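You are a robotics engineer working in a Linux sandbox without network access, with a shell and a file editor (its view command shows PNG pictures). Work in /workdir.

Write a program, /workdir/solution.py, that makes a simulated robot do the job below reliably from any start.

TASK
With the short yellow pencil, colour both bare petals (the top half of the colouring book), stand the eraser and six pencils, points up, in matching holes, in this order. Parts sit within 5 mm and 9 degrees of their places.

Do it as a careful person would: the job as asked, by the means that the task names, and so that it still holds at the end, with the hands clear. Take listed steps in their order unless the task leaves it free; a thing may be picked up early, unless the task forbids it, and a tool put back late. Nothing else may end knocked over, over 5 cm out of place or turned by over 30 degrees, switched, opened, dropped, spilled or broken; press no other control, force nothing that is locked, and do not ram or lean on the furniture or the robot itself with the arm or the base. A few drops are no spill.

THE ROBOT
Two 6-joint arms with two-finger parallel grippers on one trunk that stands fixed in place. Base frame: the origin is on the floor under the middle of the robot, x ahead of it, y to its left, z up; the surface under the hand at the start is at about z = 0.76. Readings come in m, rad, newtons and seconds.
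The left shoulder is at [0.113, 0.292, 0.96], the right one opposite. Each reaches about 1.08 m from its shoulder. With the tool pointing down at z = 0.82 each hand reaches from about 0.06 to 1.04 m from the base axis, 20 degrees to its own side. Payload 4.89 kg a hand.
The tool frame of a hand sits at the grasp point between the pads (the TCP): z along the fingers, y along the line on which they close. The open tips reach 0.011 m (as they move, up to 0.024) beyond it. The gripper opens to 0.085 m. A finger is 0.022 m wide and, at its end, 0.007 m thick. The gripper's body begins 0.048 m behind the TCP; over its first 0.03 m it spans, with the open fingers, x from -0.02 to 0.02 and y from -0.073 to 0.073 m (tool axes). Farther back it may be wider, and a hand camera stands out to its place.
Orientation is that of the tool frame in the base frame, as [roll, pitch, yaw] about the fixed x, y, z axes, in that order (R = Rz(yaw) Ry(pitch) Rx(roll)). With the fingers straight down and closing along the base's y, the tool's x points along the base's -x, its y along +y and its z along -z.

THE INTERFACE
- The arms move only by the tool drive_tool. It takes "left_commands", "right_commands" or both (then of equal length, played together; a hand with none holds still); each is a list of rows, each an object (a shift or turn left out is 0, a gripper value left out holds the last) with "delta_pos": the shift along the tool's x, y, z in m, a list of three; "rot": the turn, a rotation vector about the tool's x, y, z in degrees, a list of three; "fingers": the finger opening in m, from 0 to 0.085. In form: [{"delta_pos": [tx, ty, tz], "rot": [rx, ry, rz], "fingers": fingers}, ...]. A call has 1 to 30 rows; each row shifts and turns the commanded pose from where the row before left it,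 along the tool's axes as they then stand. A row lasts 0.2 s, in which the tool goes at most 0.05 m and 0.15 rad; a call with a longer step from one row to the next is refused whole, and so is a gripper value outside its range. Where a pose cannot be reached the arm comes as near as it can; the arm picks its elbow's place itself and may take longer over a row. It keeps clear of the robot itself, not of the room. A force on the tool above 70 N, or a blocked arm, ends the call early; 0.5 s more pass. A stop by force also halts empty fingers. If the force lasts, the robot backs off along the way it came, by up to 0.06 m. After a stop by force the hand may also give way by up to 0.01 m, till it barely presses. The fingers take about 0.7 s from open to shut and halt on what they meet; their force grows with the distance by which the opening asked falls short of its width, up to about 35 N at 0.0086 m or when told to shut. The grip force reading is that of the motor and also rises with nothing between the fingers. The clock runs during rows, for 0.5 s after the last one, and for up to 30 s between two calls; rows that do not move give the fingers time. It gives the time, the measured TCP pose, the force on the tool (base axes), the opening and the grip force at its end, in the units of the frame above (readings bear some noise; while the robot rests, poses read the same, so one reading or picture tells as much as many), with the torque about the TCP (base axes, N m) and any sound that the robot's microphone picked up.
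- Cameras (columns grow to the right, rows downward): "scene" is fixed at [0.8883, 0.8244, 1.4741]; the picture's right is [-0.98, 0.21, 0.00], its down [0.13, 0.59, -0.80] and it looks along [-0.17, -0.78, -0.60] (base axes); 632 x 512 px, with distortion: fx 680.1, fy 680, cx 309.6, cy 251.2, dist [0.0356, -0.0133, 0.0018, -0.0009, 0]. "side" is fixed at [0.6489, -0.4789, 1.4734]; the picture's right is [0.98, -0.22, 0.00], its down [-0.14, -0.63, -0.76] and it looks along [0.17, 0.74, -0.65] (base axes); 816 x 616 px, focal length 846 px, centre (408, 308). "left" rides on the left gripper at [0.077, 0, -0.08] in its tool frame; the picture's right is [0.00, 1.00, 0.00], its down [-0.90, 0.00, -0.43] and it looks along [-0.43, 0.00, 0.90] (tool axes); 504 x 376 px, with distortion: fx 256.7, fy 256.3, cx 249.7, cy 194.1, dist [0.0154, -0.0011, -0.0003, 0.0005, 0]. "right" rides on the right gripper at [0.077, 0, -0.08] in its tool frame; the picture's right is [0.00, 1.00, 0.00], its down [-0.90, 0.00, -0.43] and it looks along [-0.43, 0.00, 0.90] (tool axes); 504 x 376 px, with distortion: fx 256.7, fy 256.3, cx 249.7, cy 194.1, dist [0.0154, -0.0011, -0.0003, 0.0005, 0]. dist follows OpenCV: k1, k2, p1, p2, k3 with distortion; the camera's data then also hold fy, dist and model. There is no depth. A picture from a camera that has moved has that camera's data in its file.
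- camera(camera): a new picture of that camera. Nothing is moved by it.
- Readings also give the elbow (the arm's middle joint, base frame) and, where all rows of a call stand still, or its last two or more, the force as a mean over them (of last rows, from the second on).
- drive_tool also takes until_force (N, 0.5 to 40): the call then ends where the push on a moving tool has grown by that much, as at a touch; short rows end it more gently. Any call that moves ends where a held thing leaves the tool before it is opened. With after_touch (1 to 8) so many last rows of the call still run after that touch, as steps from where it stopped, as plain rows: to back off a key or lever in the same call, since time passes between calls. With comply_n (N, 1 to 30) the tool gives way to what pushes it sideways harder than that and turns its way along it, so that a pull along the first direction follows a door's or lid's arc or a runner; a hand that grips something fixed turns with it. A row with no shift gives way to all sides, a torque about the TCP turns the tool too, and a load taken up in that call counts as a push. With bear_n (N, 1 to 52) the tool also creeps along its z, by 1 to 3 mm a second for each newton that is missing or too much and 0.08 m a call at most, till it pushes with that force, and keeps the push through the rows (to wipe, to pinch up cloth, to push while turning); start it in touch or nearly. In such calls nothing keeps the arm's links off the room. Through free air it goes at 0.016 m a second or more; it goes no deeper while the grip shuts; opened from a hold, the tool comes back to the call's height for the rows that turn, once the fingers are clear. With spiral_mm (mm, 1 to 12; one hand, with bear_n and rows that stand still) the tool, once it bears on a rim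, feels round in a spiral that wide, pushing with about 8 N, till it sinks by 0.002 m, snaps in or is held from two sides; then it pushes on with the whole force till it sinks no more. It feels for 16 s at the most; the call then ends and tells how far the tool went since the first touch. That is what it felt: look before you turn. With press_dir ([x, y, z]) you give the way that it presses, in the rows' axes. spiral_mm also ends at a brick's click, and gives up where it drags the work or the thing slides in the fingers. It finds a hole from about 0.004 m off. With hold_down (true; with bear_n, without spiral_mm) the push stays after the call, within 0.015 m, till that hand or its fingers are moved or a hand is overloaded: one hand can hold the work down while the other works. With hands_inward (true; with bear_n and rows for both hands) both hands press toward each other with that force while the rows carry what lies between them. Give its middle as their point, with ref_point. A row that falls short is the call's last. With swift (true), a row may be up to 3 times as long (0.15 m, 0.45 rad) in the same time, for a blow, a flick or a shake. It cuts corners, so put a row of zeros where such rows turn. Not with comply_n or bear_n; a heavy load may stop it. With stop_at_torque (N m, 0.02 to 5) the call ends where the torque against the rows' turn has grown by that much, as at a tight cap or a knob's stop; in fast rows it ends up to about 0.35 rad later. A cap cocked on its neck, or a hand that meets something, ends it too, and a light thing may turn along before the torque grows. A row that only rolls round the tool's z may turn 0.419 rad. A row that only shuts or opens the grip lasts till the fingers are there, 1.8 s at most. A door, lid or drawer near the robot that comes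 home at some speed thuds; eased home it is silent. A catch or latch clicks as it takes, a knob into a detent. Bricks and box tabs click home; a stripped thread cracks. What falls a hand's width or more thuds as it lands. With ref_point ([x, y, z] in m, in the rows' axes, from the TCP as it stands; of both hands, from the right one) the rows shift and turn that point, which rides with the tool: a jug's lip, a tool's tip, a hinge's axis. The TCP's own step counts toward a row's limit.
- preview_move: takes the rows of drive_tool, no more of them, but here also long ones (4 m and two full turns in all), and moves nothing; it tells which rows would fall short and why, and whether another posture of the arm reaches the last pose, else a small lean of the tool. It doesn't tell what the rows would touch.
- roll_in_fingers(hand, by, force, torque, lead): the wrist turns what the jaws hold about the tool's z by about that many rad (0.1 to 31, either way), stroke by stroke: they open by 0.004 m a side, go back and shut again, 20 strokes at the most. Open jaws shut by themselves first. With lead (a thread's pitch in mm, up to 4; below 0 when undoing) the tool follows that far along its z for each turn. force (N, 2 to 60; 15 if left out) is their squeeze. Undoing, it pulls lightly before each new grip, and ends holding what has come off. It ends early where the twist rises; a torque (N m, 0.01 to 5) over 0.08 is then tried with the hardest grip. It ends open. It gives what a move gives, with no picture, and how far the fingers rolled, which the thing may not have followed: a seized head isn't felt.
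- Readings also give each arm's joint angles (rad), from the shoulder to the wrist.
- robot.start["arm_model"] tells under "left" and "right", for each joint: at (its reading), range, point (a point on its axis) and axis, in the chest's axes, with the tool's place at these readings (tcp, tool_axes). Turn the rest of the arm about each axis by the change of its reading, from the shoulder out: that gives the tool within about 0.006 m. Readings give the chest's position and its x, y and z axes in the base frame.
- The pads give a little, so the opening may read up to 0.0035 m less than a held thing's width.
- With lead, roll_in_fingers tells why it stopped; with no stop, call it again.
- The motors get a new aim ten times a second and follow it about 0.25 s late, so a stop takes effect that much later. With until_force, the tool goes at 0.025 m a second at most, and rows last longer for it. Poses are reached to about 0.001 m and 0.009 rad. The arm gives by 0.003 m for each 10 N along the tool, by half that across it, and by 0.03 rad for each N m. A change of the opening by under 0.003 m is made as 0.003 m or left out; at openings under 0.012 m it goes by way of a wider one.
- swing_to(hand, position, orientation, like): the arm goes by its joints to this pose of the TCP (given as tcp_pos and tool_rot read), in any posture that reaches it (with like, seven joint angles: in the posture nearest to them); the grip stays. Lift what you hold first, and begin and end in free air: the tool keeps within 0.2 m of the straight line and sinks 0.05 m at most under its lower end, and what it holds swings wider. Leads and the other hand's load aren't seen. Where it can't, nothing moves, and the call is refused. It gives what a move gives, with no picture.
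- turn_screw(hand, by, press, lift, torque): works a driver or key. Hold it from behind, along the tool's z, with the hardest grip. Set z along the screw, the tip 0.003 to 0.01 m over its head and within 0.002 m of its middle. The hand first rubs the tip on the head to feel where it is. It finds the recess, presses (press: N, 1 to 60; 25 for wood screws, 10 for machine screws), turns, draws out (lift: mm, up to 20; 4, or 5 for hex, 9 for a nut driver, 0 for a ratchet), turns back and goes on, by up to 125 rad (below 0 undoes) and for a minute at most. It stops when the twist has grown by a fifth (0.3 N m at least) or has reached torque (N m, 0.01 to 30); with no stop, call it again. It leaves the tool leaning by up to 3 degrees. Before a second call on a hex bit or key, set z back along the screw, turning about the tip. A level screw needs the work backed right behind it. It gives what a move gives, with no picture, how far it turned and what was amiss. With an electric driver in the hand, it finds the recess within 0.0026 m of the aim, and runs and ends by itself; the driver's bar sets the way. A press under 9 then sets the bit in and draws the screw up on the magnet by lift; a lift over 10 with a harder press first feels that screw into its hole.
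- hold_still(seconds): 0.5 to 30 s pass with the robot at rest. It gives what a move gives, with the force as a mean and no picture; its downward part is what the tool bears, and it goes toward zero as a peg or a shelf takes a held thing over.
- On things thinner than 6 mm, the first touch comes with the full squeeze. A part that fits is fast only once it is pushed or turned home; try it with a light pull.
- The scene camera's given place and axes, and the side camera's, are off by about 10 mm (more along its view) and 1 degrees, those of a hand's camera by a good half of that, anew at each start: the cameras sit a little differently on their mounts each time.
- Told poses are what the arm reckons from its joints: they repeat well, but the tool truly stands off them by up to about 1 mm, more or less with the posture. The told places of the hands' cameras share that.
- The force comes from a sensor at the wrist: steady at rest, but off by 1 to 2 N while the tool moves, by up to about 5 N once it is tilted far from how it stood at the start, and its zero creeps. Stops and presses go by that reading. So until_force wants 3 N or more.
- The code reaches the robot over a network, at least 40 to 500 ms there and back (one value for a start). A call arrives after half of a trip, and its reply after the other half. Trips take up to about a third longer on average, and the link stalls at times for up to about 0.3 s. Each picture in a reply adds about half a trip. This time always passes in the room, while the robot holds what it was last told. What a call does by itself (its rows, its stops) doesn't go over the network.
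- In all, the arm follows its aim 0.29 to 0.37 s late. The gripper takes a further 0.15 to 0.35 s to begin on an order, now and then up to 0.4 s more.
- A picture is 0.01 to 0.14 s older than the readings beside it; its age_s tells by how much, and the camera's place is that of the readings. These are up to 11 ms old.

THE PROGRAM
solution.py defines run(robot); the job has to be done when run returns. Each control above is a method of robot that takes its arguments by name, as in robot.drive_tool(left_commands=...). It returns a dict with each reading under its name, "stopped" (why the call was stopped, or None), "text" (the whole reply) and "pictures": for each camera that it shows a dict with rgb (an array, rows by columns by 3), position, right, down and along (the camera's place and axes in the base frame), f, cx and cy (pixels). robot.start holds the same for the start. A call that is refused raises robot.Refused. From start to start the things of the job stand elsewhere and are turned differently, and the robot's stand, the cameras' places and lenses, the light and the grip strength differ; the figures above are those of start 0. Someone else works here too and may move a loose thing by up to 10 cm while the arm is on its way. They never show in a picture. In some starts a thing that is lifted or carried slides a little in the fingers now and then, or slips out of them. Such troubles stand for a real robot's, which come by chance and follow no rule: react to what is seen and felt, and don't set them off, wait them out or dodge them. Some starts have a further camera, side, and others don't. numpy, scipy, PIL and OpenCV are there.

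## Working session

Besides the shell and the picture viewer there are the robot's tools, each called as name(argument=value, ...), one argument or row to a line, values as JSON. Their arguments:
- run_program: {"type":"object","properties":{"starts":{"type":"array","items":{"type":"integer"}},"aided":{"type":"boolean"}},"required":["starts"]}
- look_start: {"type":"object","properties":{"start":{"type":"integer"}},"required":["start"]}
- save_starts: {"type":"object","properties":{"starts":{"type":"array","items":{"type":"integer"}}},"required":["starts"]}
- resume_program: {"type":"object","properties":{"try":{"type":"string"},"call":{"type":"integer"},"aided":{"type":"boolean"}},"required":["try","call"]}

Start 0 reads:
time: 0.0
left_tcp_pos: [0.6072, 0.5003, 1.0621]
left_tool_rot: [3.142, 0.0, 3.142]
left_contact_force: [0.0, 0.0, 0.0]
left_moment: [0.0, 0.0, 0.0]
left_width: 0.0851
left_grasp_force: 0.0
left_joint angles: [-0.391, 0.124, 0.0, 1.646, 1.77, 1.571, -0.391]
left_elbow: [0.1111, 0.4331, 1.3821]
right_tcp_pos: [0.5389, -0.1539, 1.0467]
right_tool_rot: [3.14, 0.0, -3.141]
right_contact_force: [0.0, 0.0, 0.0]
right_moment: [0.0, 0.0, 0.0]
right_width: 0.0851
right_grasp_force: 0.0
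right_joint angles: [0.26, 0.119, 0.0, 1.693, 1.812, 1.571, 0.26]
right_elbow: [0.107, -0.4, 1.3819]
chest position: [-0.0001, 0.0001, 0.96]
chest axes: [[1.0, -0.0002, 0.0], [0.0002, 1.0, 0.0], [0.0, 0.0, 1.0]]
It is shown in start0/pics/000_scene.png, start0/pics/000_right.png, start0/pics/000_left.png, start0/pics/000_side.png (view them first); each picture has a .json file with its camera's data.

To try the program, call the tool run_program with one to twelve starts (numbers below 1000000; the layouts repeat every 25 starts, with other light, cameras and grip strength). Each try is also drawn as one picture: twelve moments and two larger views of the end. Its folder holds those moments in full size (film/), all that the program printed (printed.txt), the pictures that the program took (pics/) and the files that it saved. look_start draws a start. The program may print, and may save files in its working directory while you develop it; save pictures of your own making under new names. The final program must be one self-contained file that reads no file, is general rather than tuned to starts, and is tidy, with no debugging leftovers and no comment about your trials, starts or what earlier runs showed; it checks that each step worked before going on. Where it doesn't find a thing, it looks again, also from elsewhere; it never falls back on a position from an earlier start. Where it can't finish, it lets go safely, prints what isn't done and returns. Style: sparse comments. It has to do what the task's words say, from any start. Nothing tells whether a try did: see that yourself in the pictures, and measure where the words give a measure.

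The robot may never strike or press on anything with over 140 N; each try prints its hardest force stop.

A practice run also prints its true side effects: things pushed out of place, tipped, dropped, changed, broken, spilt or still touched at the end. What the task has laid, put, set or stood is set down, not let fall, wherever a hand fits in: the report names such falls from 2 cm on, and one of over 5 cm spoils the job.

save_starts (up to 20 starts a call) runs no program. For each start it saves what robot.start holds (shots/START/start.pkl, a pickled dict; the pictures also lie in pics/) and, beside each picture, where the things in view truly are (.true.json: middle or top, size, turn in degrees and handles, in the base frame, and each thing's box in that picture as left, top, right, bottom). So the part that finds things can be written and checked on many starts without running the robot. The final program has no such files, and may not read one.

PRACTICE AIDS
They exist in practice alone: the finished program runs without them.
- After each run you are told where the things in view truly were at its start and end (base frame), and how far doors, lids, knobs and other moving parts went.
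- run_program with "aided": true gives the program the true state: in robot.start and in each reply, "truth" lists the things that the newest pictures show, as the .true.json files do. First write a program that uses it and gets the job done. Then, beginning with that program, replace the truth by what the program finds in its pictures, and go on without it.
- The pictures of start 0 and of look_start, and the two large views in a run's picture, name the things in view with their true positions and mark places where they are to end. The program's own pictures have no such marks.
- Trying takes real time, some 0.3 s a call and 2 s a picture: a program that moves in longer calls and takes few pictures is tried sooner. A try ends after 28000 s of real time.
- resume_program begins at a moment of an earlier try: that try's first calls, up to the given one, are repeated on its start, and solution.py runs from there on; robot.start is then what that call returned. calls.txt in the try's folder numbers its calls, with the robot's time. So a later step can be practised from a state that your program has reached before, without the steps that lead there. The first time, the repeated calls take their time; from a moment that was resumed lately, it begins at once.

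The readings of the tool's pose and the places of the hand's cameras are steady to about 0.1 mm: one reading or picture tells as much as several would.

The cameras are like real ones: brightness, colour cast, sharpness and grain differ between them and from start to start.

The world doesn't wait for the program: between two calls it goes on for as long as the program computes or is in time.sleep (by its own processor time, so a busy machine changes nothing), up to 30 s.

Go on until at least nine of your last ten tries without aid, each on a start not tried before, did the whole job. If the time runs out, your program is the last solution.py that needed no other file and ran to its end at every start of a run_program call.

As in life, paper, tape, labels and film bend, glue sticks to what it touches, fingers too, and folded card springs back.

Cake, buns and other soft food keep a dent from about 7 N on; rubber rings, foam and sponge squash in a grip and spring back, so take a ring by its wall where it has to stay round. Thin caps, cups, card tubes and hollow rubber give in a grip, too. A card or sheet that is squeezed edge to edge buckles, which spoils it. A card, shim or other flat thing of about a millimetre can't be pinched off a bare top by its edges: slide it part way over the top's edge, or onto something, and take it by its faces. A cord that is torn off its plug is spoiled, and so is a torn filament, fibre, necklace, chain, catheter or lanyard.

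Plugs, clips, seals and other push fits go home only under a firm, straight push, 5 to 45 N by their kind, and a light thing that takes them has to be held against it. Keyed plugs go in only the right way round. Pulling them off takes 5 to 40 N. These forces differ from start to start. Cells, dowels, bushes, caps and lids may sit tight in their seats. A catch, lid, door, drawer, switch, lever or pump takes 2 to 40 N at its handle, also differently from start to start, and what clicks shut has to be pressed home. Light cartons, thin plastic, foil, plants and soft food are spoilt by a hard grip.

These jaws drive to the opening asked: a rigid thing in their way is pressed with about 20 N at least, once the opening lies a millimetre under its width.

```bash
cd /workdir; ls -laR . | head -50; cat start0/pics/*.json; nproc; free -g; python3 -V; pip list 2>/dev/null
```

```text
.:
total 16
drwxr-xr-x  4 agent agent 4096 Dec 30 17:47 .
drwxr-xr-x 22 root  root  4096 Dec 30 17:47 ..
drwxr-xr-x  2 agent agent 4096 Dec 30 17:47 pics
drwxr-xr-x  3 agent agent 4096 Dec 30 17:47 start0

./pics:
total 8
drwxr-xr-x 2 agent agent 4096 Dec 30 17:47 .
drwxr-xr-x 4 agent agent 4096 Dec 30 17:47 ..

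./start0:
total 12
drwxr-xr-x 3 agent agent 4096 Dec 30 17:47 .
drwxr-xr-x 4 agent agent 4096 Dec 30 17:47 ..
drwxr-xr-x 2 agent agent 4096 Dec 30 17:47 pics

./start0/pics:
total 1640
drwxr-xr-x 2 agent agent   4096 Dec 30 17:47 .
drwxr-xr-x 3 agent agent   4096 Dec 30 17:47 ..
-rw-r--r-- 1 agent agent    271 Jan  1  1970 000_left.json
-rw-r--r-- 1 agent agent 240464 Jan  1  1970 000_left.png
-rw-r--r-- 1 agent agent    274 Jan  1  1970 000_right.json
-rw-r--r-- 1 agent agent 271760 Jan  1  1970 000_right.png
-rw-r--r-- 1 agent agent    277 Jan  1  1970 000_scene.json
-rw-r--r-- 1 agent agent 465350 Jan  1  1970 000_scene.png
-rw-r--r-- 1 agent agent    199 Jan  1  1970 000_side.json
-rw-r--r-- 1 agent agent 671737 Jan  1  1970 000_side.png
{"position": [0.5299, 0.5007, 1.142], "right": [-0.0009, 1.0, -0.0004], "down": [0.9027, 0.001, 0.4302], "along": [0.4302, -0.0, -0.9027], "f": 256.7, "cx": 249.7, "cy": 194.1, "fy": 256.3, "dist": [0.0154, -0.0011, -0.0003, 0.0005, 0], "model": "radial", "age_s": 0.034}{"position": [0.461, -0.1534, 1.1265], "right": [-0.0006, 1.0, 0.0004], "down": [0.9023, 0.0004, 0.4311], "along": [0.4311, 0.0007, -0.9023], "f": 256.7, "cx": 249.7, "cy": 194.1, "fy": 256.3, "dist": [0.0154, -0.0011, -0.0003, 0.0005, 0], "model": "radial", "age_s": 0.024}{"position": [0.8883, 0.8244, 1.4741], "right": [-0.9774, 0.2114, 0.0], "down": [0.1276, 0.5897, -0.7975], "along": [-0.1686, -0.7795, -0.6033], "f": 680.1, "cx": 309.6, "cy": 251.2, "fy": 680.0, "dist": [0.0356, -0.0133, 0.0018, -0.0009, 0], "model": "radial", "age_s": 0.102}{"position": [0.6489, -0.4789, 1.4734], "right": [0.9752, -0.2215, 0.0], "down": [-0.1437, -0.6324, -0.7612], "along": [0.1686, 0.7423, -0.6485], "f": 846.2, "cx": 408.0, "cy": 308.0, "age_s": 0.083}2
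               total        used        free      shared  buff/cache   available
Mem:               3           0           3           0           0           3
Swap:              0           0           0
Python 3.13.15
```

View /workdir/start0/pics/000_scene.png

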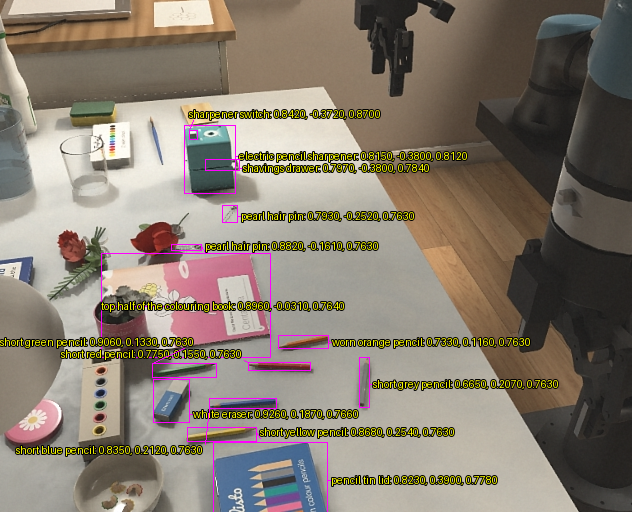

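View /workdir/start0/pics/000_side.png

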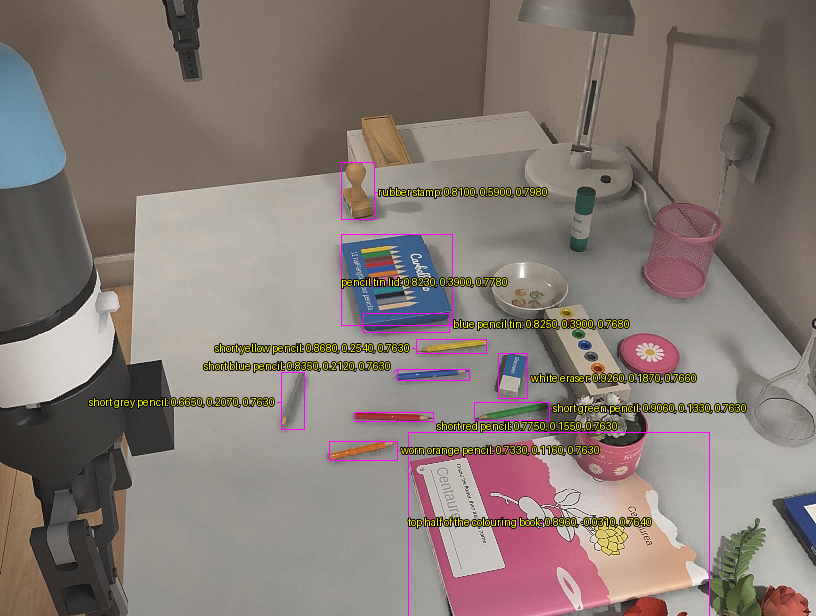

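View /workdir/start0/pics/000_left.png

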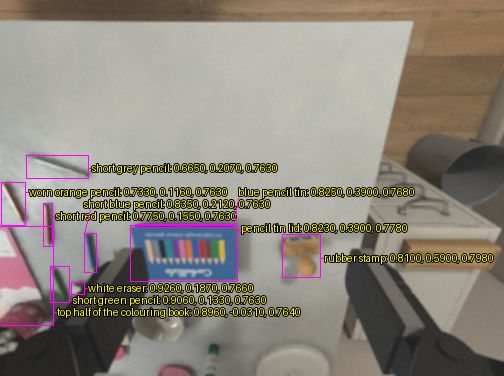

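View /workdir/start0/pics/000_right.png

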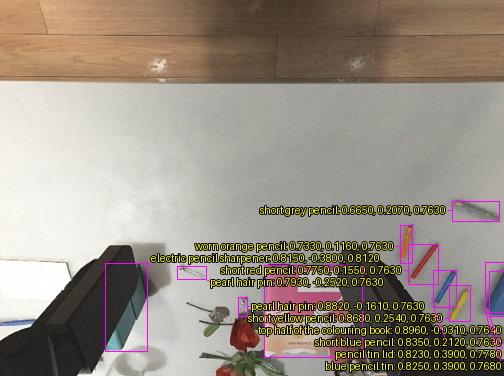

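save_starts(
  starts=[0,1,2,3,4,5,6,7,8,9,10,11,12,13,14,15,16,17,18,19],
)

```text
shots/0: start.pkl, pics/000_scene.true.json, pics/000_right.true.json, pics/000_left.true.json, pics/000_side.true.json
shots/1: start.pkl, pics/000_scene.true.json, pics/000_right.true.json, pics/000_left.true.json, pics/000_side.true.json
shots/2: start.pkl, pics/000_scene.true.json, pics/000_right.true.json, pics/000_left.true.json, pics/000_side.true.json
shots/3: start.pkl, pics/000_scene.true.json, pics/000_right.true.json, pics/000_left.true.json, pics/000_side.true.json
shots/4: start.pkl, pics/000_scene.true.json, pics/000_right.true.json, pics/000_left.true.json, pics/000_side.true.json
shots/5: start.pkl, pics/000_scene.true.json, pics/000_right.true.json, pics/000_left.true.json, pics/000_side.true.json
shots/6: start.pkl, pics/000_scene.true.json, pics/000_right.true.json, pics/000_left.true.json, pics/000_side.true.json
shots/7: start.pkl, pics/000_scene.true.json, pics/000_right.true.json, pics/000_left.true.json, pics/000_side.true.json
shots/8: start.pkl, pics/000_scene.true.json, pics/000_right.true.json, pics/000_left.true.json, pics/000_side.true.json
shots/9: start.pkl, pics/000_scene.true.json, pics/000_right.true.json, pics/000_left.true.json, pics/000_side.true.json
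shots/10: start.pkl, pics/000_scene.true.json, pics/000_right.true.json, pics/000_left.true.json, pics/000_side.true.json
shots/11: start.pkl, pics/000_scene.true.json, pics/000_right.true.json, pics/000_left.true.json, pics/000_side.true.json
shots/12: start.pkl, pics/000_scene.true.json, pics/000_right.true.json, pics/000_left.true.json, pics/000_side.true.json
shots/13: start.pkl, pics/000_scene.true.json, pics/000_right.true.json, pics/000_left.true.json, pics/000_side.true.json
shots/14: start.pkl, pics/000_scene.true.json, pics/000_right.true.json, pics/000_left.true.json, pics/000_side.true.json
shots/15: start.pkl, pics/000_scene.true.json, pics/000_right.true.json, pics/000_left.true.json, pics/000_side.true.json
shots/16: start.pkl, pics/000_scene.true.json, pics/000_right.true.json, pics/000_left.true.json, pics/000_side.true.json
shots/17: start.pkl, pics/000_scene.true.json, pics/000_right.true.json, pics/000_left.true.json, pics/000_side.true.json
shots/18: start.pkl, pics/000_scene.true.json, pics/000_right.true.json, pics/000_left.true.json, pics/000_side.true.json
shots/19: start.pkl, pics/000_scene.true.json, pics/000_right.true.json, pics/000_left.true.json, pics/000_side.true.json
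```

```bash
cd /workdir; ls -R shots | head -40; python3 -c "import cv2,scipy,numpy,PIL;print(cv2.__version__,scipy.__version__,numpy.__version__,PIL.__version__)"; python3 -c "import matplotlib" 
```

```text
shots:
0
1
10
11
12
13
14
15
16
17
18
19
2
3
4
5
6
7
8
9

shots/0:
pics
start.pkl

shots/0/pics:
000_left.json
000_left.png
000_left.true.json
000_right.json
000_right.png
000_right.true.json
000_scene.json
000_scene.png
000_scene.true.json
000_side.json
000_side.png
000_side.true.json

4.12.0 1.16.1 2.3.5 12.3.0Traceback (most recent call last):
  File "<string>", line 1, in <module>
    import matplotlib
ModuleNotFoundError: No module named 'matplotlib'
```

save_starts(
  starts=[20,21,22,23,24],
)

```text
shots/20: start.pkl, pics/000_scene.true.json, pics/000_right.true.json, pics/000_left.true.json, pics/000_side.true.json
shots/21: start.pkl, pics/000_scene.true.json, pics/000_right.true.json, pics/000_left.true.json, pics/000_side.true.json
shots/22: start.pkl, pics/000_scene.true.json, pics/000_right.true.json, pics/000_left.true.json, pics/000_side.true.json
shots/23: start.pkl, pics/000_scene.true.json, pics/000_right.true.json, pics/000_left.true.json, pics/000_side.true.json
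shots/24: start.pkl, pics/000_scene.true.json, pics/000_right.true.json, pics/000_left.true.json, pics/000_side.true.json
```

```bash
cd /workdir; cat shots/0/pics/000_side.true.json; echo; cat shots/0/pics/000_scene.true.json; python3 -c "
import pickle
d=pickle.load(open('shots/0/start.pkl','rb'))
for k,v in d.items():
    if k=='pictures':
        for c,p in v.items(): print(c,{a:(b if a!='rgb' else b.shape) for a,b in p.items()})
    else: print(k,repr(v))
"
```

```text
{"time_s": 0.0, "things": [{"name": "short yellow pencil", "centre": [0.868, 0.254, 0.763], "size": [0.088, 0.008, 0.007], "yaw": 178.0, "tilt": 0, "foot_top_z": [0.76, 0.767], "box": [416, 339, 486, 353]}, {"name": "top half of the colouring book", "centre": [0.896, -0.031, 0.764], "handles": [[0.828, 0.084, 0.764]], "moves": "turns", "axis": [1.0, 0.0, 0.0], "pivot": [0.904, -0.115, 0.764], "now": -0.0, "shut_open": [0.0, 178.0], "box": [408, 432, 709, 616]}, {"name": "white eraser", "centre": [0.926, 0.187, 0.766], "size": [0.062, 0.023, 0.012], "yaw": -119.0, "tilt": 0, "foot_top_z": [0.76, 0.772], "box": [498, 353, 527, 398]}, {"name": "short red pencil", "centre": [0.775, 0.155, 0.763], "size": [0.088, 0.008, 0.007], "yaw": -15.0, "tilt": 0, "foot_top_z": [0.76, 0.767], "box": [355, 412, 433, 421]}, {"name": "short green pencil", "centre": [0.906, 0.133, 0.763], "size": [0.088, 0.008, 0.007], "yaw": -179.0, "tilt": 0, "foot_top_z": [0.76, 0.767], "box": [474, 402, 549, 420]}, {"name": "short blue pencil", "centre": [0.835, 0.212, 0.763], "size": [0.088, 0.008, 0.007], "yaw": -6.0, "tilt": 0, "foot_top_z": [0.76, 0.767], "box": [397, 369, 469, 380]}, {"name": "short grey pencil", "centre": [0.665, 0.207, 0.763], "size": [0.088, 0.008, 0.007], "yaw": -112.0, "tilt": 0, "foot_top_z": [0.76, 0.767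], "box": [281, 372, 304, 429]}, {"name": "worn orange pencil", "centre": [0.733, 0.116, 0.763], "size": [0.076, 0.008, 0.007], "yaw": 4.0, "tilt": 0, "foot_top_z": [0.76, 0.767], "box": [329, 441, 397, 460]}, {"name": "rubber stamp", "centre": [0.81, 0.59, 0.798], "size": [0.062, 0.032, 0.077], "yaw": -82.0, "tilt": 0, "foot_top_z": [0.76, 0.837], "box": [341, 162, 374, 219]}, {"name": "pencil tin lid", "centre": [0.823, 0.39, 0.778], "handles": [[0.768, 0.39, 0.778]], "moves": "turns", "axis": [0.0, 1.0, 0.0], "pivot": [0.882, 0.39, 0.777], "now": -0.0, "shut_open": [0.0, 112.0], "box": [341, 234, 452, 325]}, {"name": "blue pencil tin", "centre": [0.825, 0.39, 0.768], "size": [0.17, 0.113, 0.016], "yaw": -90.0, "tilt": 0, "foot_top_z": [0.76, 0.776], "box": [363, 313, 449, 332]}, {"name": "pearl hair pin", "centre": [0.793, -0.252, 0.763], "size": [0.018, 0.053, 0.006], "yaw": -20.0, "tilt": 0, "foot_top_z": [0.76, 0.766]}, {"name": "sharpener switch", "centre": [0.842, -0.372, 0.87], "handles": [[0.842, -0.372, 0.872]], "moves": "slides", "axis": [0.0, -1.0, 0.0], "now": 0.0, "shut_open": [0.0, 0.016]}, {"name": "electric pencil sharpener", "centre": [0.815, -0.38, 0.812], "size": [0.076, 0.084, 0.105], "yaw": -90.0, "tilt": 0, "foot_top_z": [0.76, 0.865]}, {"name": "shavings drawer", "centre": [0.797, -0.38, 0.784], "handles": [[0.76, -0.38, 0.792]], "moves": "slides", "axis": [-1.0, 0.0, 0.0], "now": 0.0, "shut_open": [0.0, 0.042]}, {"name": "pearl hair pin", "centre": [0.882, -0.161, 0.763], "size": [0.018, 0.053, 0.006], "yaw": -90.0, "tilt": 0, "foot_top_z": [0.76, 0.766]}]}
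{"time_s": 0.0, "things": [{"name": "short yellow pencil", "centre": [0.868, 0.254, 0.763], "size": [0.088, 0.008, 0.007], "yaw": 178.0, "tilt": 0, "foot_top_z": [0.76, 0.767], "box": [187, 427, 256, 441]}, {"name": "top half of the colouring book", "centre": [0.896, -0.031, 0.764], "handles": [[0.828, 0.084, 0.764]], "moves": "turns", "axis": [1.0, 0.0, 0.0], "pivot": [0.904, -0.115, 0.764], "now": -0.0, "shut_open": [0.0, 178.0], "box": [101, 253, 270, 357]}, {"name": "white eraser", "centre": [0.926, 0.187, 0.766], "size": [0.062, 0.023, 0.012], "yaw": -119.0, "tilt": 0, "foot_top_z": [0.76, 0.772], "box": [153, 379, 189, 422]}, {"name": "short red pencil", "centre": [0.775, 0.155, 0.763], "size": [0.088, 0.008, 0.007], "yaw": -15.0, "tilt": 0, "foot_top_z": [0.76, 0.767], "box": [248, 362, 310, 370]}, {"name": "short green pencil", "centre": [0.906, 0.133, 0.763], "size": [0.088, 0.008, 0.007], "yaw": -179.0, "tilt": 0, "foot_top_z": [0.76, 0.767], "box": [152, 363, 216, 377]}, {"name": "short blue pencil", "centre": [0.835, 0.212, 0.763], "size": [0.088, 0.008, 0.007], "yaw": -6.0, "tilt": 0, "foot_top_z": [0.76, 0.767], "box": [209, 398, 276, 408]}, {"name": "short grey pencil", "centre": [0.665, 0.207, 0.763], "size": [0.088, 0.008, 0.007], "yaw": -112.0, "tilt": 0, "foot_top_z": [0.76, 0.767], "box": [359, 357, 369, 407]}, {"name": "worn orange pencil", "centre": [0.733, 0.116, 0.763], "size": [0.076, 0.008, 0.007], "yaw": 4.0, "tilt": 0, "foot_top_z": [0.76, 0.767], "box": [278, 335, 328, 348]}, {"name": "rubber stamp", "centre": [0.81, 0.59, 0.798], "size": [0.062, 0.032, 0.077], "yaw": -82.0, "tilt": 0, "foot_top_z": [0.76, 0.837]}, {"name": "pencil tin lid", "centre": [0.823, 0.39, 0.778], "handles": [[0.768, 0.39, 0.778]], "moves": "turns", "axis": [0.0, 1.0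, 0.0], "pivot": [0.882, 0.39, 0.777], "now": -0.0, "shut_open": [0.0, 112.0], "box": [213, 442, 327, 514]}, {"name": "blue pencil tin", "centre": [0.825, 0.39, 0.768], "size": [0.17, 0.113, 0.016], "yaw": -90.0, "tilt": 0, "foot_top_z": [0.76, 0.776]}, {"name": "pearl hair pin", "centre": [0.793, -0.252, 0.763], "size": [0.018, 0.053, 0.006], "yaw": -20.0, "tilt": 0, "foot_top_z": [0.76, 0.766], "box": [222, 205, 237, 222]}, {"name": "sharpener switch", "centre": [0.842, -0.372, 0.87], "handles": [[0.842, -0.372, 0.872]], "moves": "slides", "axis": [0.0, -1.0, 0.0], "now": 0.0, "shut_open": [0.0, 0.016], "box": [189, 130, 197, 139]}, {"name": "electric pencil sharpener", "centre": [0.815, -0.38, 0.812], "size": [0.076, 0.084, 0.105], "yaw": -90.0, "tilt": 0, "foot_top_z": [0.76, 0.865], "box": [184, 125, 235, 193]}, {"name": "shavings drawer", "centre": [0.797, -0.38, 0.784], "handles": [[0.76, -0.38, 0.792]], "moves": "slides", "axis": [-1.0, 0.0, 0.0], "now": 0.0, "shut_open": [0.0, 0.042], "box": [205, 159, 239, 170]}, {"name": "pearl hair pin", "centre": [0.882, -0.161, 0.763], "size": [0.018, 0.053, 0.006], "yaw": -90.0, "tilt": 0, "foot_top_z": [0.76, 0.766], "box": [171, 244, 201, 250]}]}stopped None
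text 'time: 0.0\nleft_tcp_pos: [0.6072, 0.5003, 1.0621]\nleft_tool_rot: [3.142, 0.0, 3.142]\nleft_contact_force: [0.0, 0.0, 0.0]\nleft_moment: [0.0, 0.0, 0.0]\nleft_width: 0.0851\nleft_grasp_force: 0.0\nleft_joint angles: [-0.391, 0.124, 0.0, 1.646, 1.77, 1.571, -0.391]\nleft_elbow: [0.1111, 0.4331, 1.3821]\nright_tcp_pos: [0.5389, -0.1539, 1.0467]\nright_tool_rot: [3.14, 0.0, -3.141]\nright_contact_force: [0.0, 0.0, 0.0]\nright_moment: [0.0, 0.0, 0.0]\nright_width: 0.0851\nright_grasp_force: 0.0\nright_joint angles: [0.26, 0.119, 0.0, 1.693, 1.812, 1.571, 0.26]\nright_elbow: [0.107, -0.4, 1.3819]\nchest position: [-0.0001, 0.0001, 0.96]\nchest axes: [[1.0, -0.0002, 0.0], [0.0002, 1.0, 0.0], [0.0, 0.0, 1.0]]'
time 0.0
left_tcp_pos [0.6072, 0.5003, 1.0621]
left_tool_rot [3.142, 0.0, 3.142]
left_contact_force [0.0, 0.0, 0.0]
left_moment [0.0, 0.0, 0.0]
left_width 0.0851
left_grasp_force 0.0
left_joint angles [-0.391, 0.124, 0.0, 1.646, 1.77, 1.571, -0.391]
left_elbow [0.1111, 0.4331, 1.3821]
right_tcp_pos [0.5389, -0.1539, 1.0467]
right_tool_rot [3.14, 0.0, -3.141]
right_contact_force [0.0, 0.0, 0.0]
right_moment [0.0, 0.0, 0.0]
right_width 0.0851
right_grasp_force 0.0
right_joint angles [0.26, 0.119, 0.0, 1.693, 1.812, 1.571, 0.26]
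right_elbow [0.107, -0.4, 1.3819]
chest position [-0.0001, 0.0001, 0.96]
chest axes [[1.0, -0.0002, 0.0], [0.0002, 1.0, 0.0], [0.0, 0.0, 1.0]]
scene {'position': array([0.8883, 0.8244, 1.4741]), 'right': array([-0.9774,  0.2114,  0.    ]), 'down': array([ 0.1276,  0.5897, -0.7975]), 'along': array([-0.1686, -0.7795, -0.6033]), 'f': 680.1, 'cx': 309.6, 'cy': 251.2, 'fy': 680.0, 'dist': array([ 0.0356, -0.0133,  0.0018, -0.0009,  0.    ]), 'model': 'radial', 'age_s': 0.102, 'rgb': (512, 632, 3)}
right {'position': array([ 0.461 , -0.1534,  1.1265]), 'right': array([-6.e-04,  1.e+00,  4.e-04]), 'down': array([9.023e-01, 4.000e-04, 4.311e-01]), 'along': array([ 4.311e-01,  7.000e-04, -9.023e-01]), 'f': 256.7, 'cx': 249.7, 'cy': 194.1, 'fy': 256.3, 'dist': array([ 0.0154, -0.0011, -0.0003,  0.0005,  0.    ]), 'model': 'radial', 'age_s': 0.024, 'rgb': (376, 504, 3)}
left {'position': array([0.5299, 0.5007, 1.142 ]), 'right': array([-9.e-04,  1.e+00, -4.e-04]), 'down': array([0.9027, 0.001 , 0.4302]), 'along': array([ 0.4302, -0.    , -0.9027]), 'f': 256.7, 'cx': 249.7, 'cy': 194.1, 'fy': 256.3, 'dist': array([ 0.0154, -0.0011, -0.0003,  0.0005,  0.    ]), 'model': 'radial', 'age_s': 0.034, 'rgb': (376, 504, 3)}
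side {'position': array([ 0.6489, -0.4789,  1.4734]), 'right': array([ 0.9752, -0.2215,  0.    ]), 'down': array([-0.1437, -0.6324, -0.7612]), 'along': array([ 0.1686,  0.7423, -0.6485]), 'f': 846.2, 'cx': 408.0, 'cy': 308.0, 'age_s': 0.083, 'rgb': (616, 816, 3)}
arm_model {'left': {'at': [-0.39078, 0.12357, 0.0, 1.64672, 1.77029, 1.57097, -0.39078], 'range': [[-2.96706, 2.96706], [-1.65806, 1.95477], [0.0, 0.0], [0.03491, 2.86234], [-1.15192, 4.76475], [-2.96706, 2.96706], [-3.05433, 3.05433]], 'point': [[0.06, 0.42, 0.0], [0.1126, 0.2924, 0.0], [0.1126, 0.2924, 0.0], [0.1111, 0.4335, 0.4218], [0.4664, 0.5798, 0.3441], [0.5147, 0.4624, 0.3441], [0.6072, 0.5005, 0.2441]], 'axis': [[0.0, 0.0, -1.0], [-0.3809, 0.9246, 0.0], [0.0, 0.0, 0.0], [-0.3809, 0.9246, 0.0], [0.3809, -0.9246, 0.0], [0.9246, 0.3809, 0.0], [0.0001, -0.0003, 1.0]], 'slides': [False, False, False, False, False, False, False], 'tcp': [0.6072, 0.5006, 0.1021], 'tool_axes': [[-1.0, -0.0001, 0.0001], [-0.0001, 1.0, 0.0003], [-0.0001, 0.0003, -1.0]]}, 'right': {'at': [0.26023, 0.11833, 0.0, 1.69227, 1.81165, 1.56992, 0.26023], 'range': [[-2.96706, 2.96706], [-1.65806, 1.95477], [0.0, 0.0], [0.03491, 2.86234], [-1.15192, 4.76475], [-2.96706, 2.96706], [-3.05433, 3.05433]], 'point': [[0.06, -0.42, 0.0], [0.0245, -0.2866, 0.0], [0.0245, -0.2866, 0.0], [0.1067, -0.4003, 0.422], [0.4747, -0.3024, 0.3289], [0.442, -0.1796, 0.3289], [0.5387, -0.1538, 0.229]], 'axis': [[0.0, 0.0, 1.0], [-0.2573, 0.9663, 0.0], [0.0, 0.0, 0.0], [-0.2573, 0.9663, 0.0], [0.2573, -0.9663, 0.0], [-0.9663, -0.2573, -0.001], [0.0008, 0.0011, -1.0]], 'slides': [False, False, False, False, False, False, False], 'tcp': [0.5388, -0.1537, 0.0869], 'tool_axes': [[-1.0, 0.0, -0.0008], [0.0, 1.0, 0.0011], [0.0008, 0.0011, -1.0]]}}
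```

```bash
cd /workdir; mkdir -p v; python3 -c "
import pickle,cv2,numpy as np,json
ims=[]
for s in range(25):
    d=pickle.load(open(f'shots/{s}/start.pkl','rb'))
    P=d['pictures']
    print(s,{c:(p['rgb'].shape[:2],round(p['f']),np.round(p['position'],2).tolist()) for c,p in P.items()}, d['left_tcp_pos'],d['right_tcp_pos'],d['chest position'])
    im=cv2.resize(P['scene']['rgb'][:,:,::-1],(632,512))
    cv2.putText(im,str(s),(10,30),0,1,(0,255,255),2)
    ims.append(im)
ims+= [ims[0]*0]*2
for k in range(3):
    cv2.imwrite(f'v/m{k}.png',np.vstack([np.hstack(ims[k*9+r*3:k*9+r*3+3]) for r in range(3)]))
d=pickle.load(open(f'shots/0/start.pkl','rb'))
im=d['pictures']['side']['rgb'][:,:,::-1]
cv2.imwrite('v/a.png',cv2.resize(im[280:616,380:740],None,fx=4,fy=4,interpolation=cv2.INTER_CUBIC))
im=d['pictures']['scene']['rgb'][:,:,::-1]
cv2.imwrite('v/b.png',cv2.resize(im[230:512,40:400],None,fx=4,fy=4,interpolation=cv2.INTER_CUBIC))
"
```

```text
0 {'scene': ((512, 632), 680, [0.89, 0.82, 1.47]), 'right': ((376, 504), 257, [0.46, -0.15, 1.13]), 'left': ((376, 504), 257, [0.53, 0.5, 1.14]), 'side': ((616, 816), 846, [0.65, -0.48, 1.47])} [0.6072, 0.5003, 1.0621] [0.5389, -0.1539, 1.0467] [-0.0001, 0.0001, 0.96]
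1 {'scene': ((512, 632), 558, [0.9, -0.54, 1.45]), 'right': ((376, 504), 257, [0.51, -0.31, 1.12]), 'left': ((376, 504), 257, [0.56, 0.26, 1.15]), 'side': ((616, 816), 736, [0.84, 0.6, 1.33])} [0.6352, 0.2588, 1.0679] [0.5845, -0.3117, 1.0374] [0.0, -0.0001, 0.9601]
2 {'scene': ((512, 632), 619, [0.79, -0.51, 1.38]), 'right': ((376, 504), 257, [0.47, -0.11, 1.19]), 'left': ((376, 504), 257, [0.52, 0.38, 1.13]), 'side': ((616, 816), 757, [0.91, 0.74, 1.4])} [0.5936, 0.3823, 1.0459] [0.549, -0.1132, 1.109] [-0.0, 0.0001, 0.9599]
3 {'scene': ((512, 632), 689, [0.85, 0.41, 1.57]), 'right': ((376, 504), 257, [0.45, -0.19, 1.1]), 'left': ((376, 504), 257, [0.55, 0.23, 1.11]), 'side': ((616, 816), 778, [0.91, -0.33, 1.57])} [0.6303, 0.2313, 1.0259] [0.528, -0.1872, 1.0222] [-0.0001, 0.0001, 0.9598]
4 {'scene': ((512, 632), 689, [1.07, 0.76, 1.85]), 'right': ((376, 504), 257, [0.46, -0.16, 1.14]), 'left': ((376, 504), 257, [0.4, 0.35, 1.16]), 'side': ((616, 816), 707, [1.07, -0.3, 1.58])} [0.4794, 0.3502, 1.0801] [0.5371, -0.161, 1.0583] [-0.0, -0.0, 0.96]
5 {'scene': ((512, 632), 668, [0.18, 0.54, 1.3]), 'right': ((376, 504), 257, [0.53, -0.14, 1.12]), 'left': ((376, 504), 257, [0.54, 0.35, 1.19]), 'side': ((616, 816), 746, [0.74, -0.49, 1.42])} [0.6181, 0.3526, 1.1126] [0.6108, -0.1451, 1.0443] [-0.0, -0.0, 0.9601]
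6 {'scene': ((512, 632), 689, [0.17, -0.51, 1.82]), 'right': ((376, 504), 257, [0.61, -0.3, 1.12]), 'left': ((376, 504), 257, [0.45, 0.18, 1.17]), 'side': ((616, 816), 846, [0.97, 0.55, 1.82])} [0.5307, 0.1808, 1.092] [0.6918, -0.3028, 1.039] [-0.0, -0.0001, 0.9599]
7 {'scene': ((512, 632), 664, [0.74, -0.43, 1.41]), 'right': ((376, 504), 257, [0.48, -0.08, 1.13]), 'left': ((376, 504), 257, [0.51, 0.4, 1.11]), 'side': ((616, 816), 834, [0.69, 0.79, 1.36])} [0.5867, 0.3952, 1.0259] [0.5552, -0.0799, 1.0512] [-0.0, 0.0001, 0.9599]
8 {'scene': ((512, 632), 600, [0.92, 0.39, 1.52]), 'right': ((376, 504), 257, [0.48, -0.27, 1.12]), 'left': ((376, 504), 257, [0.47, 0.12, 1.19]), 'side': ((616, 816), 738, [0.85, -0.61, 1.48])} [0.5476, 0.12, 1.1082] [0.5566, -0.2699, 1.0419] [-0.0, 0.0002, 0.9602]
9 {'scene': ((512, 632), 615, [0.92, 0.76, 1.39]), 'right': ((376, 504), 257, [0.44, -0.2, 1.19]), 'left': ((376, 504), 257, [0.56, 0.36, 1.13]), 'side': ((616, 816), 771, [0.84, -0.61, 1.39])} [0.64, 0.3632, 1.053] [0.5223, -0.2035, 1.1136] [-0.0, -0.0001, 0.96]
10 {'scene': ((512, 632), 688, [0.89, 0.58, 1.4]), 'right': ((376, 504), 257, [0.46, -0.25, 1.11]), 'left': ((376, 504), 257, [0.51, 0.24, 1.11]), 'side': ((616, 816), 785, [0.74, -0.62, 1.4])} [0.5903, 0.2366, 1.026] [0.541, -0.2491, 1.0308] [0.0001, -0.0, 0.9602]
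11 {'scene': ((512, 632), 558, [0.78, -0.37, 1.52]), 'right': ((376, 504), 257, [0.46, -0.15, 1.19]), 'left': ((376, 504), 257, [0.41, 0.37, 1.16]), 'side': ((616, 816), 789, [0.78, 0.58, 1.52])} [0.4832, 0.3657, 1.0794] [0.5399, -0.1494, 1.1148] [-0.0001, 0.0, 0.96]
12 {'scene': ((512, 632), 656, [0.67, 0.71, 1.33]), 'right': ((376, 504), 257, [0.47, -0.14, 1.18]), 'left': ((376, 504), 257, [0.41, 0.27, 1.19]), 'side': ((616, 816), 756, [0.91, -0.53, 1.33])} [0.4915, 0.2694, 1.1064] [0.5423, -0.142, 1.1032] [0.0001, -0.0001, 0.9599]
13 {'scene': ((512, 632), 689, [0.8, -0.71, 1.33]), 'right': ((376, 504), 257, [0.43, -0.31, 1.11]), 'left': ((376, 504), 257, [0.56, 0.16, 1.13]), 'side': ((616, 816), 846, [0.37, 0.55, 1.33])} [0.6405, 0.1593, 1.0477] [0.505, -0.3134, 1.0305] [-0.0001, -0.0001, 0.9601]
14 {'scene': ((512, 632), 637, [0.89, 0.63, 1.46]), 'right': ((376, 504), 257, [0.5, -0.17, 1.14]), 'left': ((376, 504), 257, [0.51, 0.36, 1.13]), 'side': ((616, 816), 816, [0.71, -0.57, 1.31])} [0.5826, 0.3646, 1.0544] [0.5719, -0.1656, 1.0636] [-0.0, 0.0, 0.96]
15 {'scene': ((512, 632), 603, [0.69, 0.66, 1.45]), 'right': ((376, 504), 257, [0.47, -0.11, 1.09]), 'left': ((376, 504), 257, [0.42, 0.26, 1.17]), 'side': ((616, 816), 796, [0.75, -0.53, 1.45])} [0.4961, 0.2615, 1.0939] [0.5489, -0.1145, 1.0089] [-0.0001, -0.0, 0.96]
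16 {'scene': ((512, 632), 535, [0.82, -0.46, 1.5]), 'right': ((376, 504), 257, [0.54, -0.13, 1.17]), 'left': ((376, 504), 257, [0.56, 0.4, 1.13]), 'side': ((616, 816), 846, [0.44, 0.8, 1.38])} [0.641, 0.3985, 1.0538] [0.615, -0.1347, 1.0879] [0.0001, -0.0001, 0.9599]
17 {'scene': ((512, 632), 628, [0.97, 0.47, 1.54]), 'right': ((376, 504), 257, [0.52, -0.22, 1.11]), 'left': ((376, 504), 257, [0.51, 0.32, 1.19]), 'side': ((616, 816), 661, [1.01, -0.35, 1.54])} [0.5911, 0.3149, 1.1077] [0.5917, -0.2245, 1.0257] [-0.0003, -0.0001, 0.9601]
18 {'scene': ((512, 632), 689, [0.93, 0.64, 1.55]), 'right': ((376, 504), 257, [0.47, -0.11, 1.18]), 'left': ((376, 504), 257, [0.57, 0.43, 1.18]), 'side': ((616, 816), 709, [0.79, -0.39, 1.55])} [0.6447, 0.4275, 1.1047] [0.5502, -0.1065, 1.1049] [0.0001, -0.0001, 0.96]
19 {'scene': ((512, 632), 636, [0.94, -0.42, 1.37]), 'right': ((376, 504), 257, [0.47, -0.11, 1.15]), 'left': ((376, 504), 257, [0.46, 0.38, 1.1]), 'side': ((616, 816), 831, [0.6, 0.76, 1.37])} [0.5402, 0.3818, 1.019] [0.5503, -0.1052, 1.0692] [0.0002, -0.0001, 0.9599]
20 {'scene': ((512, 632), 655, [0.84, -0.69, 1.34]), 'right': ((376, 504), 257, [0.58, -0.32, 1.14]), 'left': ((376, 504), 257, [0.52, 0.24, 1.13]), 'side': ((616, 816), 743, [0.67, 0.62, 1.36])} [0.5951, 0.2361, 1.0546] [0.6609, -0.3241, 1.0592] [0.0, 0.0001, 0.9599]
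21 {'scene': ((512, 632), 619, [0.95, 0.49, 1.51]), 'right': ((376, 504), 257, [0.45, -0.18, 1.13]), 'left': ((376, 504), 257, [0.43, 0.25, 1.16]), 'side': ((616, 816), 846, [0.91, -0.69, 1.77])} [0.5019, 0.2495, 1.0794] [0.5316, -0.1786, 1.0467] [0.0, 0.0, 0.96]
22 {'scene': ((512, 632), 660, [0.78, 0.73, 1.44]), 'right': ((376, 504), 257, [0.48, -0.05, 1.15]), 'left': ((376, 504), 257, [0.41, 0.42, 1.17]), 'side': ((616, 816), 695, [0.72, -0.38, 1.44])} [0.4839, 0.4182, 1.0932] [0.5579, -0.0536, 1.0673] [-0.0001, 0.0001, 0.96]
23 {'scene': ((512, 632), 641, [0.8, -0.52, 1.41]), 'right': ((376, 504), 257, [0.52, -0.15, 1.14]), 'left': ((376, 504), 257, [0.46, 0.28, 1.13]), 'side': ((616, 816), 702, [0.88, 0.62, 1.41])} [0.5391, 0.2751, 1.048] [0.5971, -0.154, 1.0631] [0.0, -0.0, 0.9601]
24 {'scene': ((512, 632), 641, [0.68, -0.57, 1.31]), 'right': ((376, 504), 257, [0.52, -0.19, 1.15]), 'left': ((376, 504), 257, [0.53, 0.35, 1.18]), 'side': ((616, 816), 846, [-0.03, 0.75, 1.49])} [0.6031, 0.3493, 1.1023] [0.5961, -0.1859, 1.0673] [-0.0001, 0.0001, 0.96]
```

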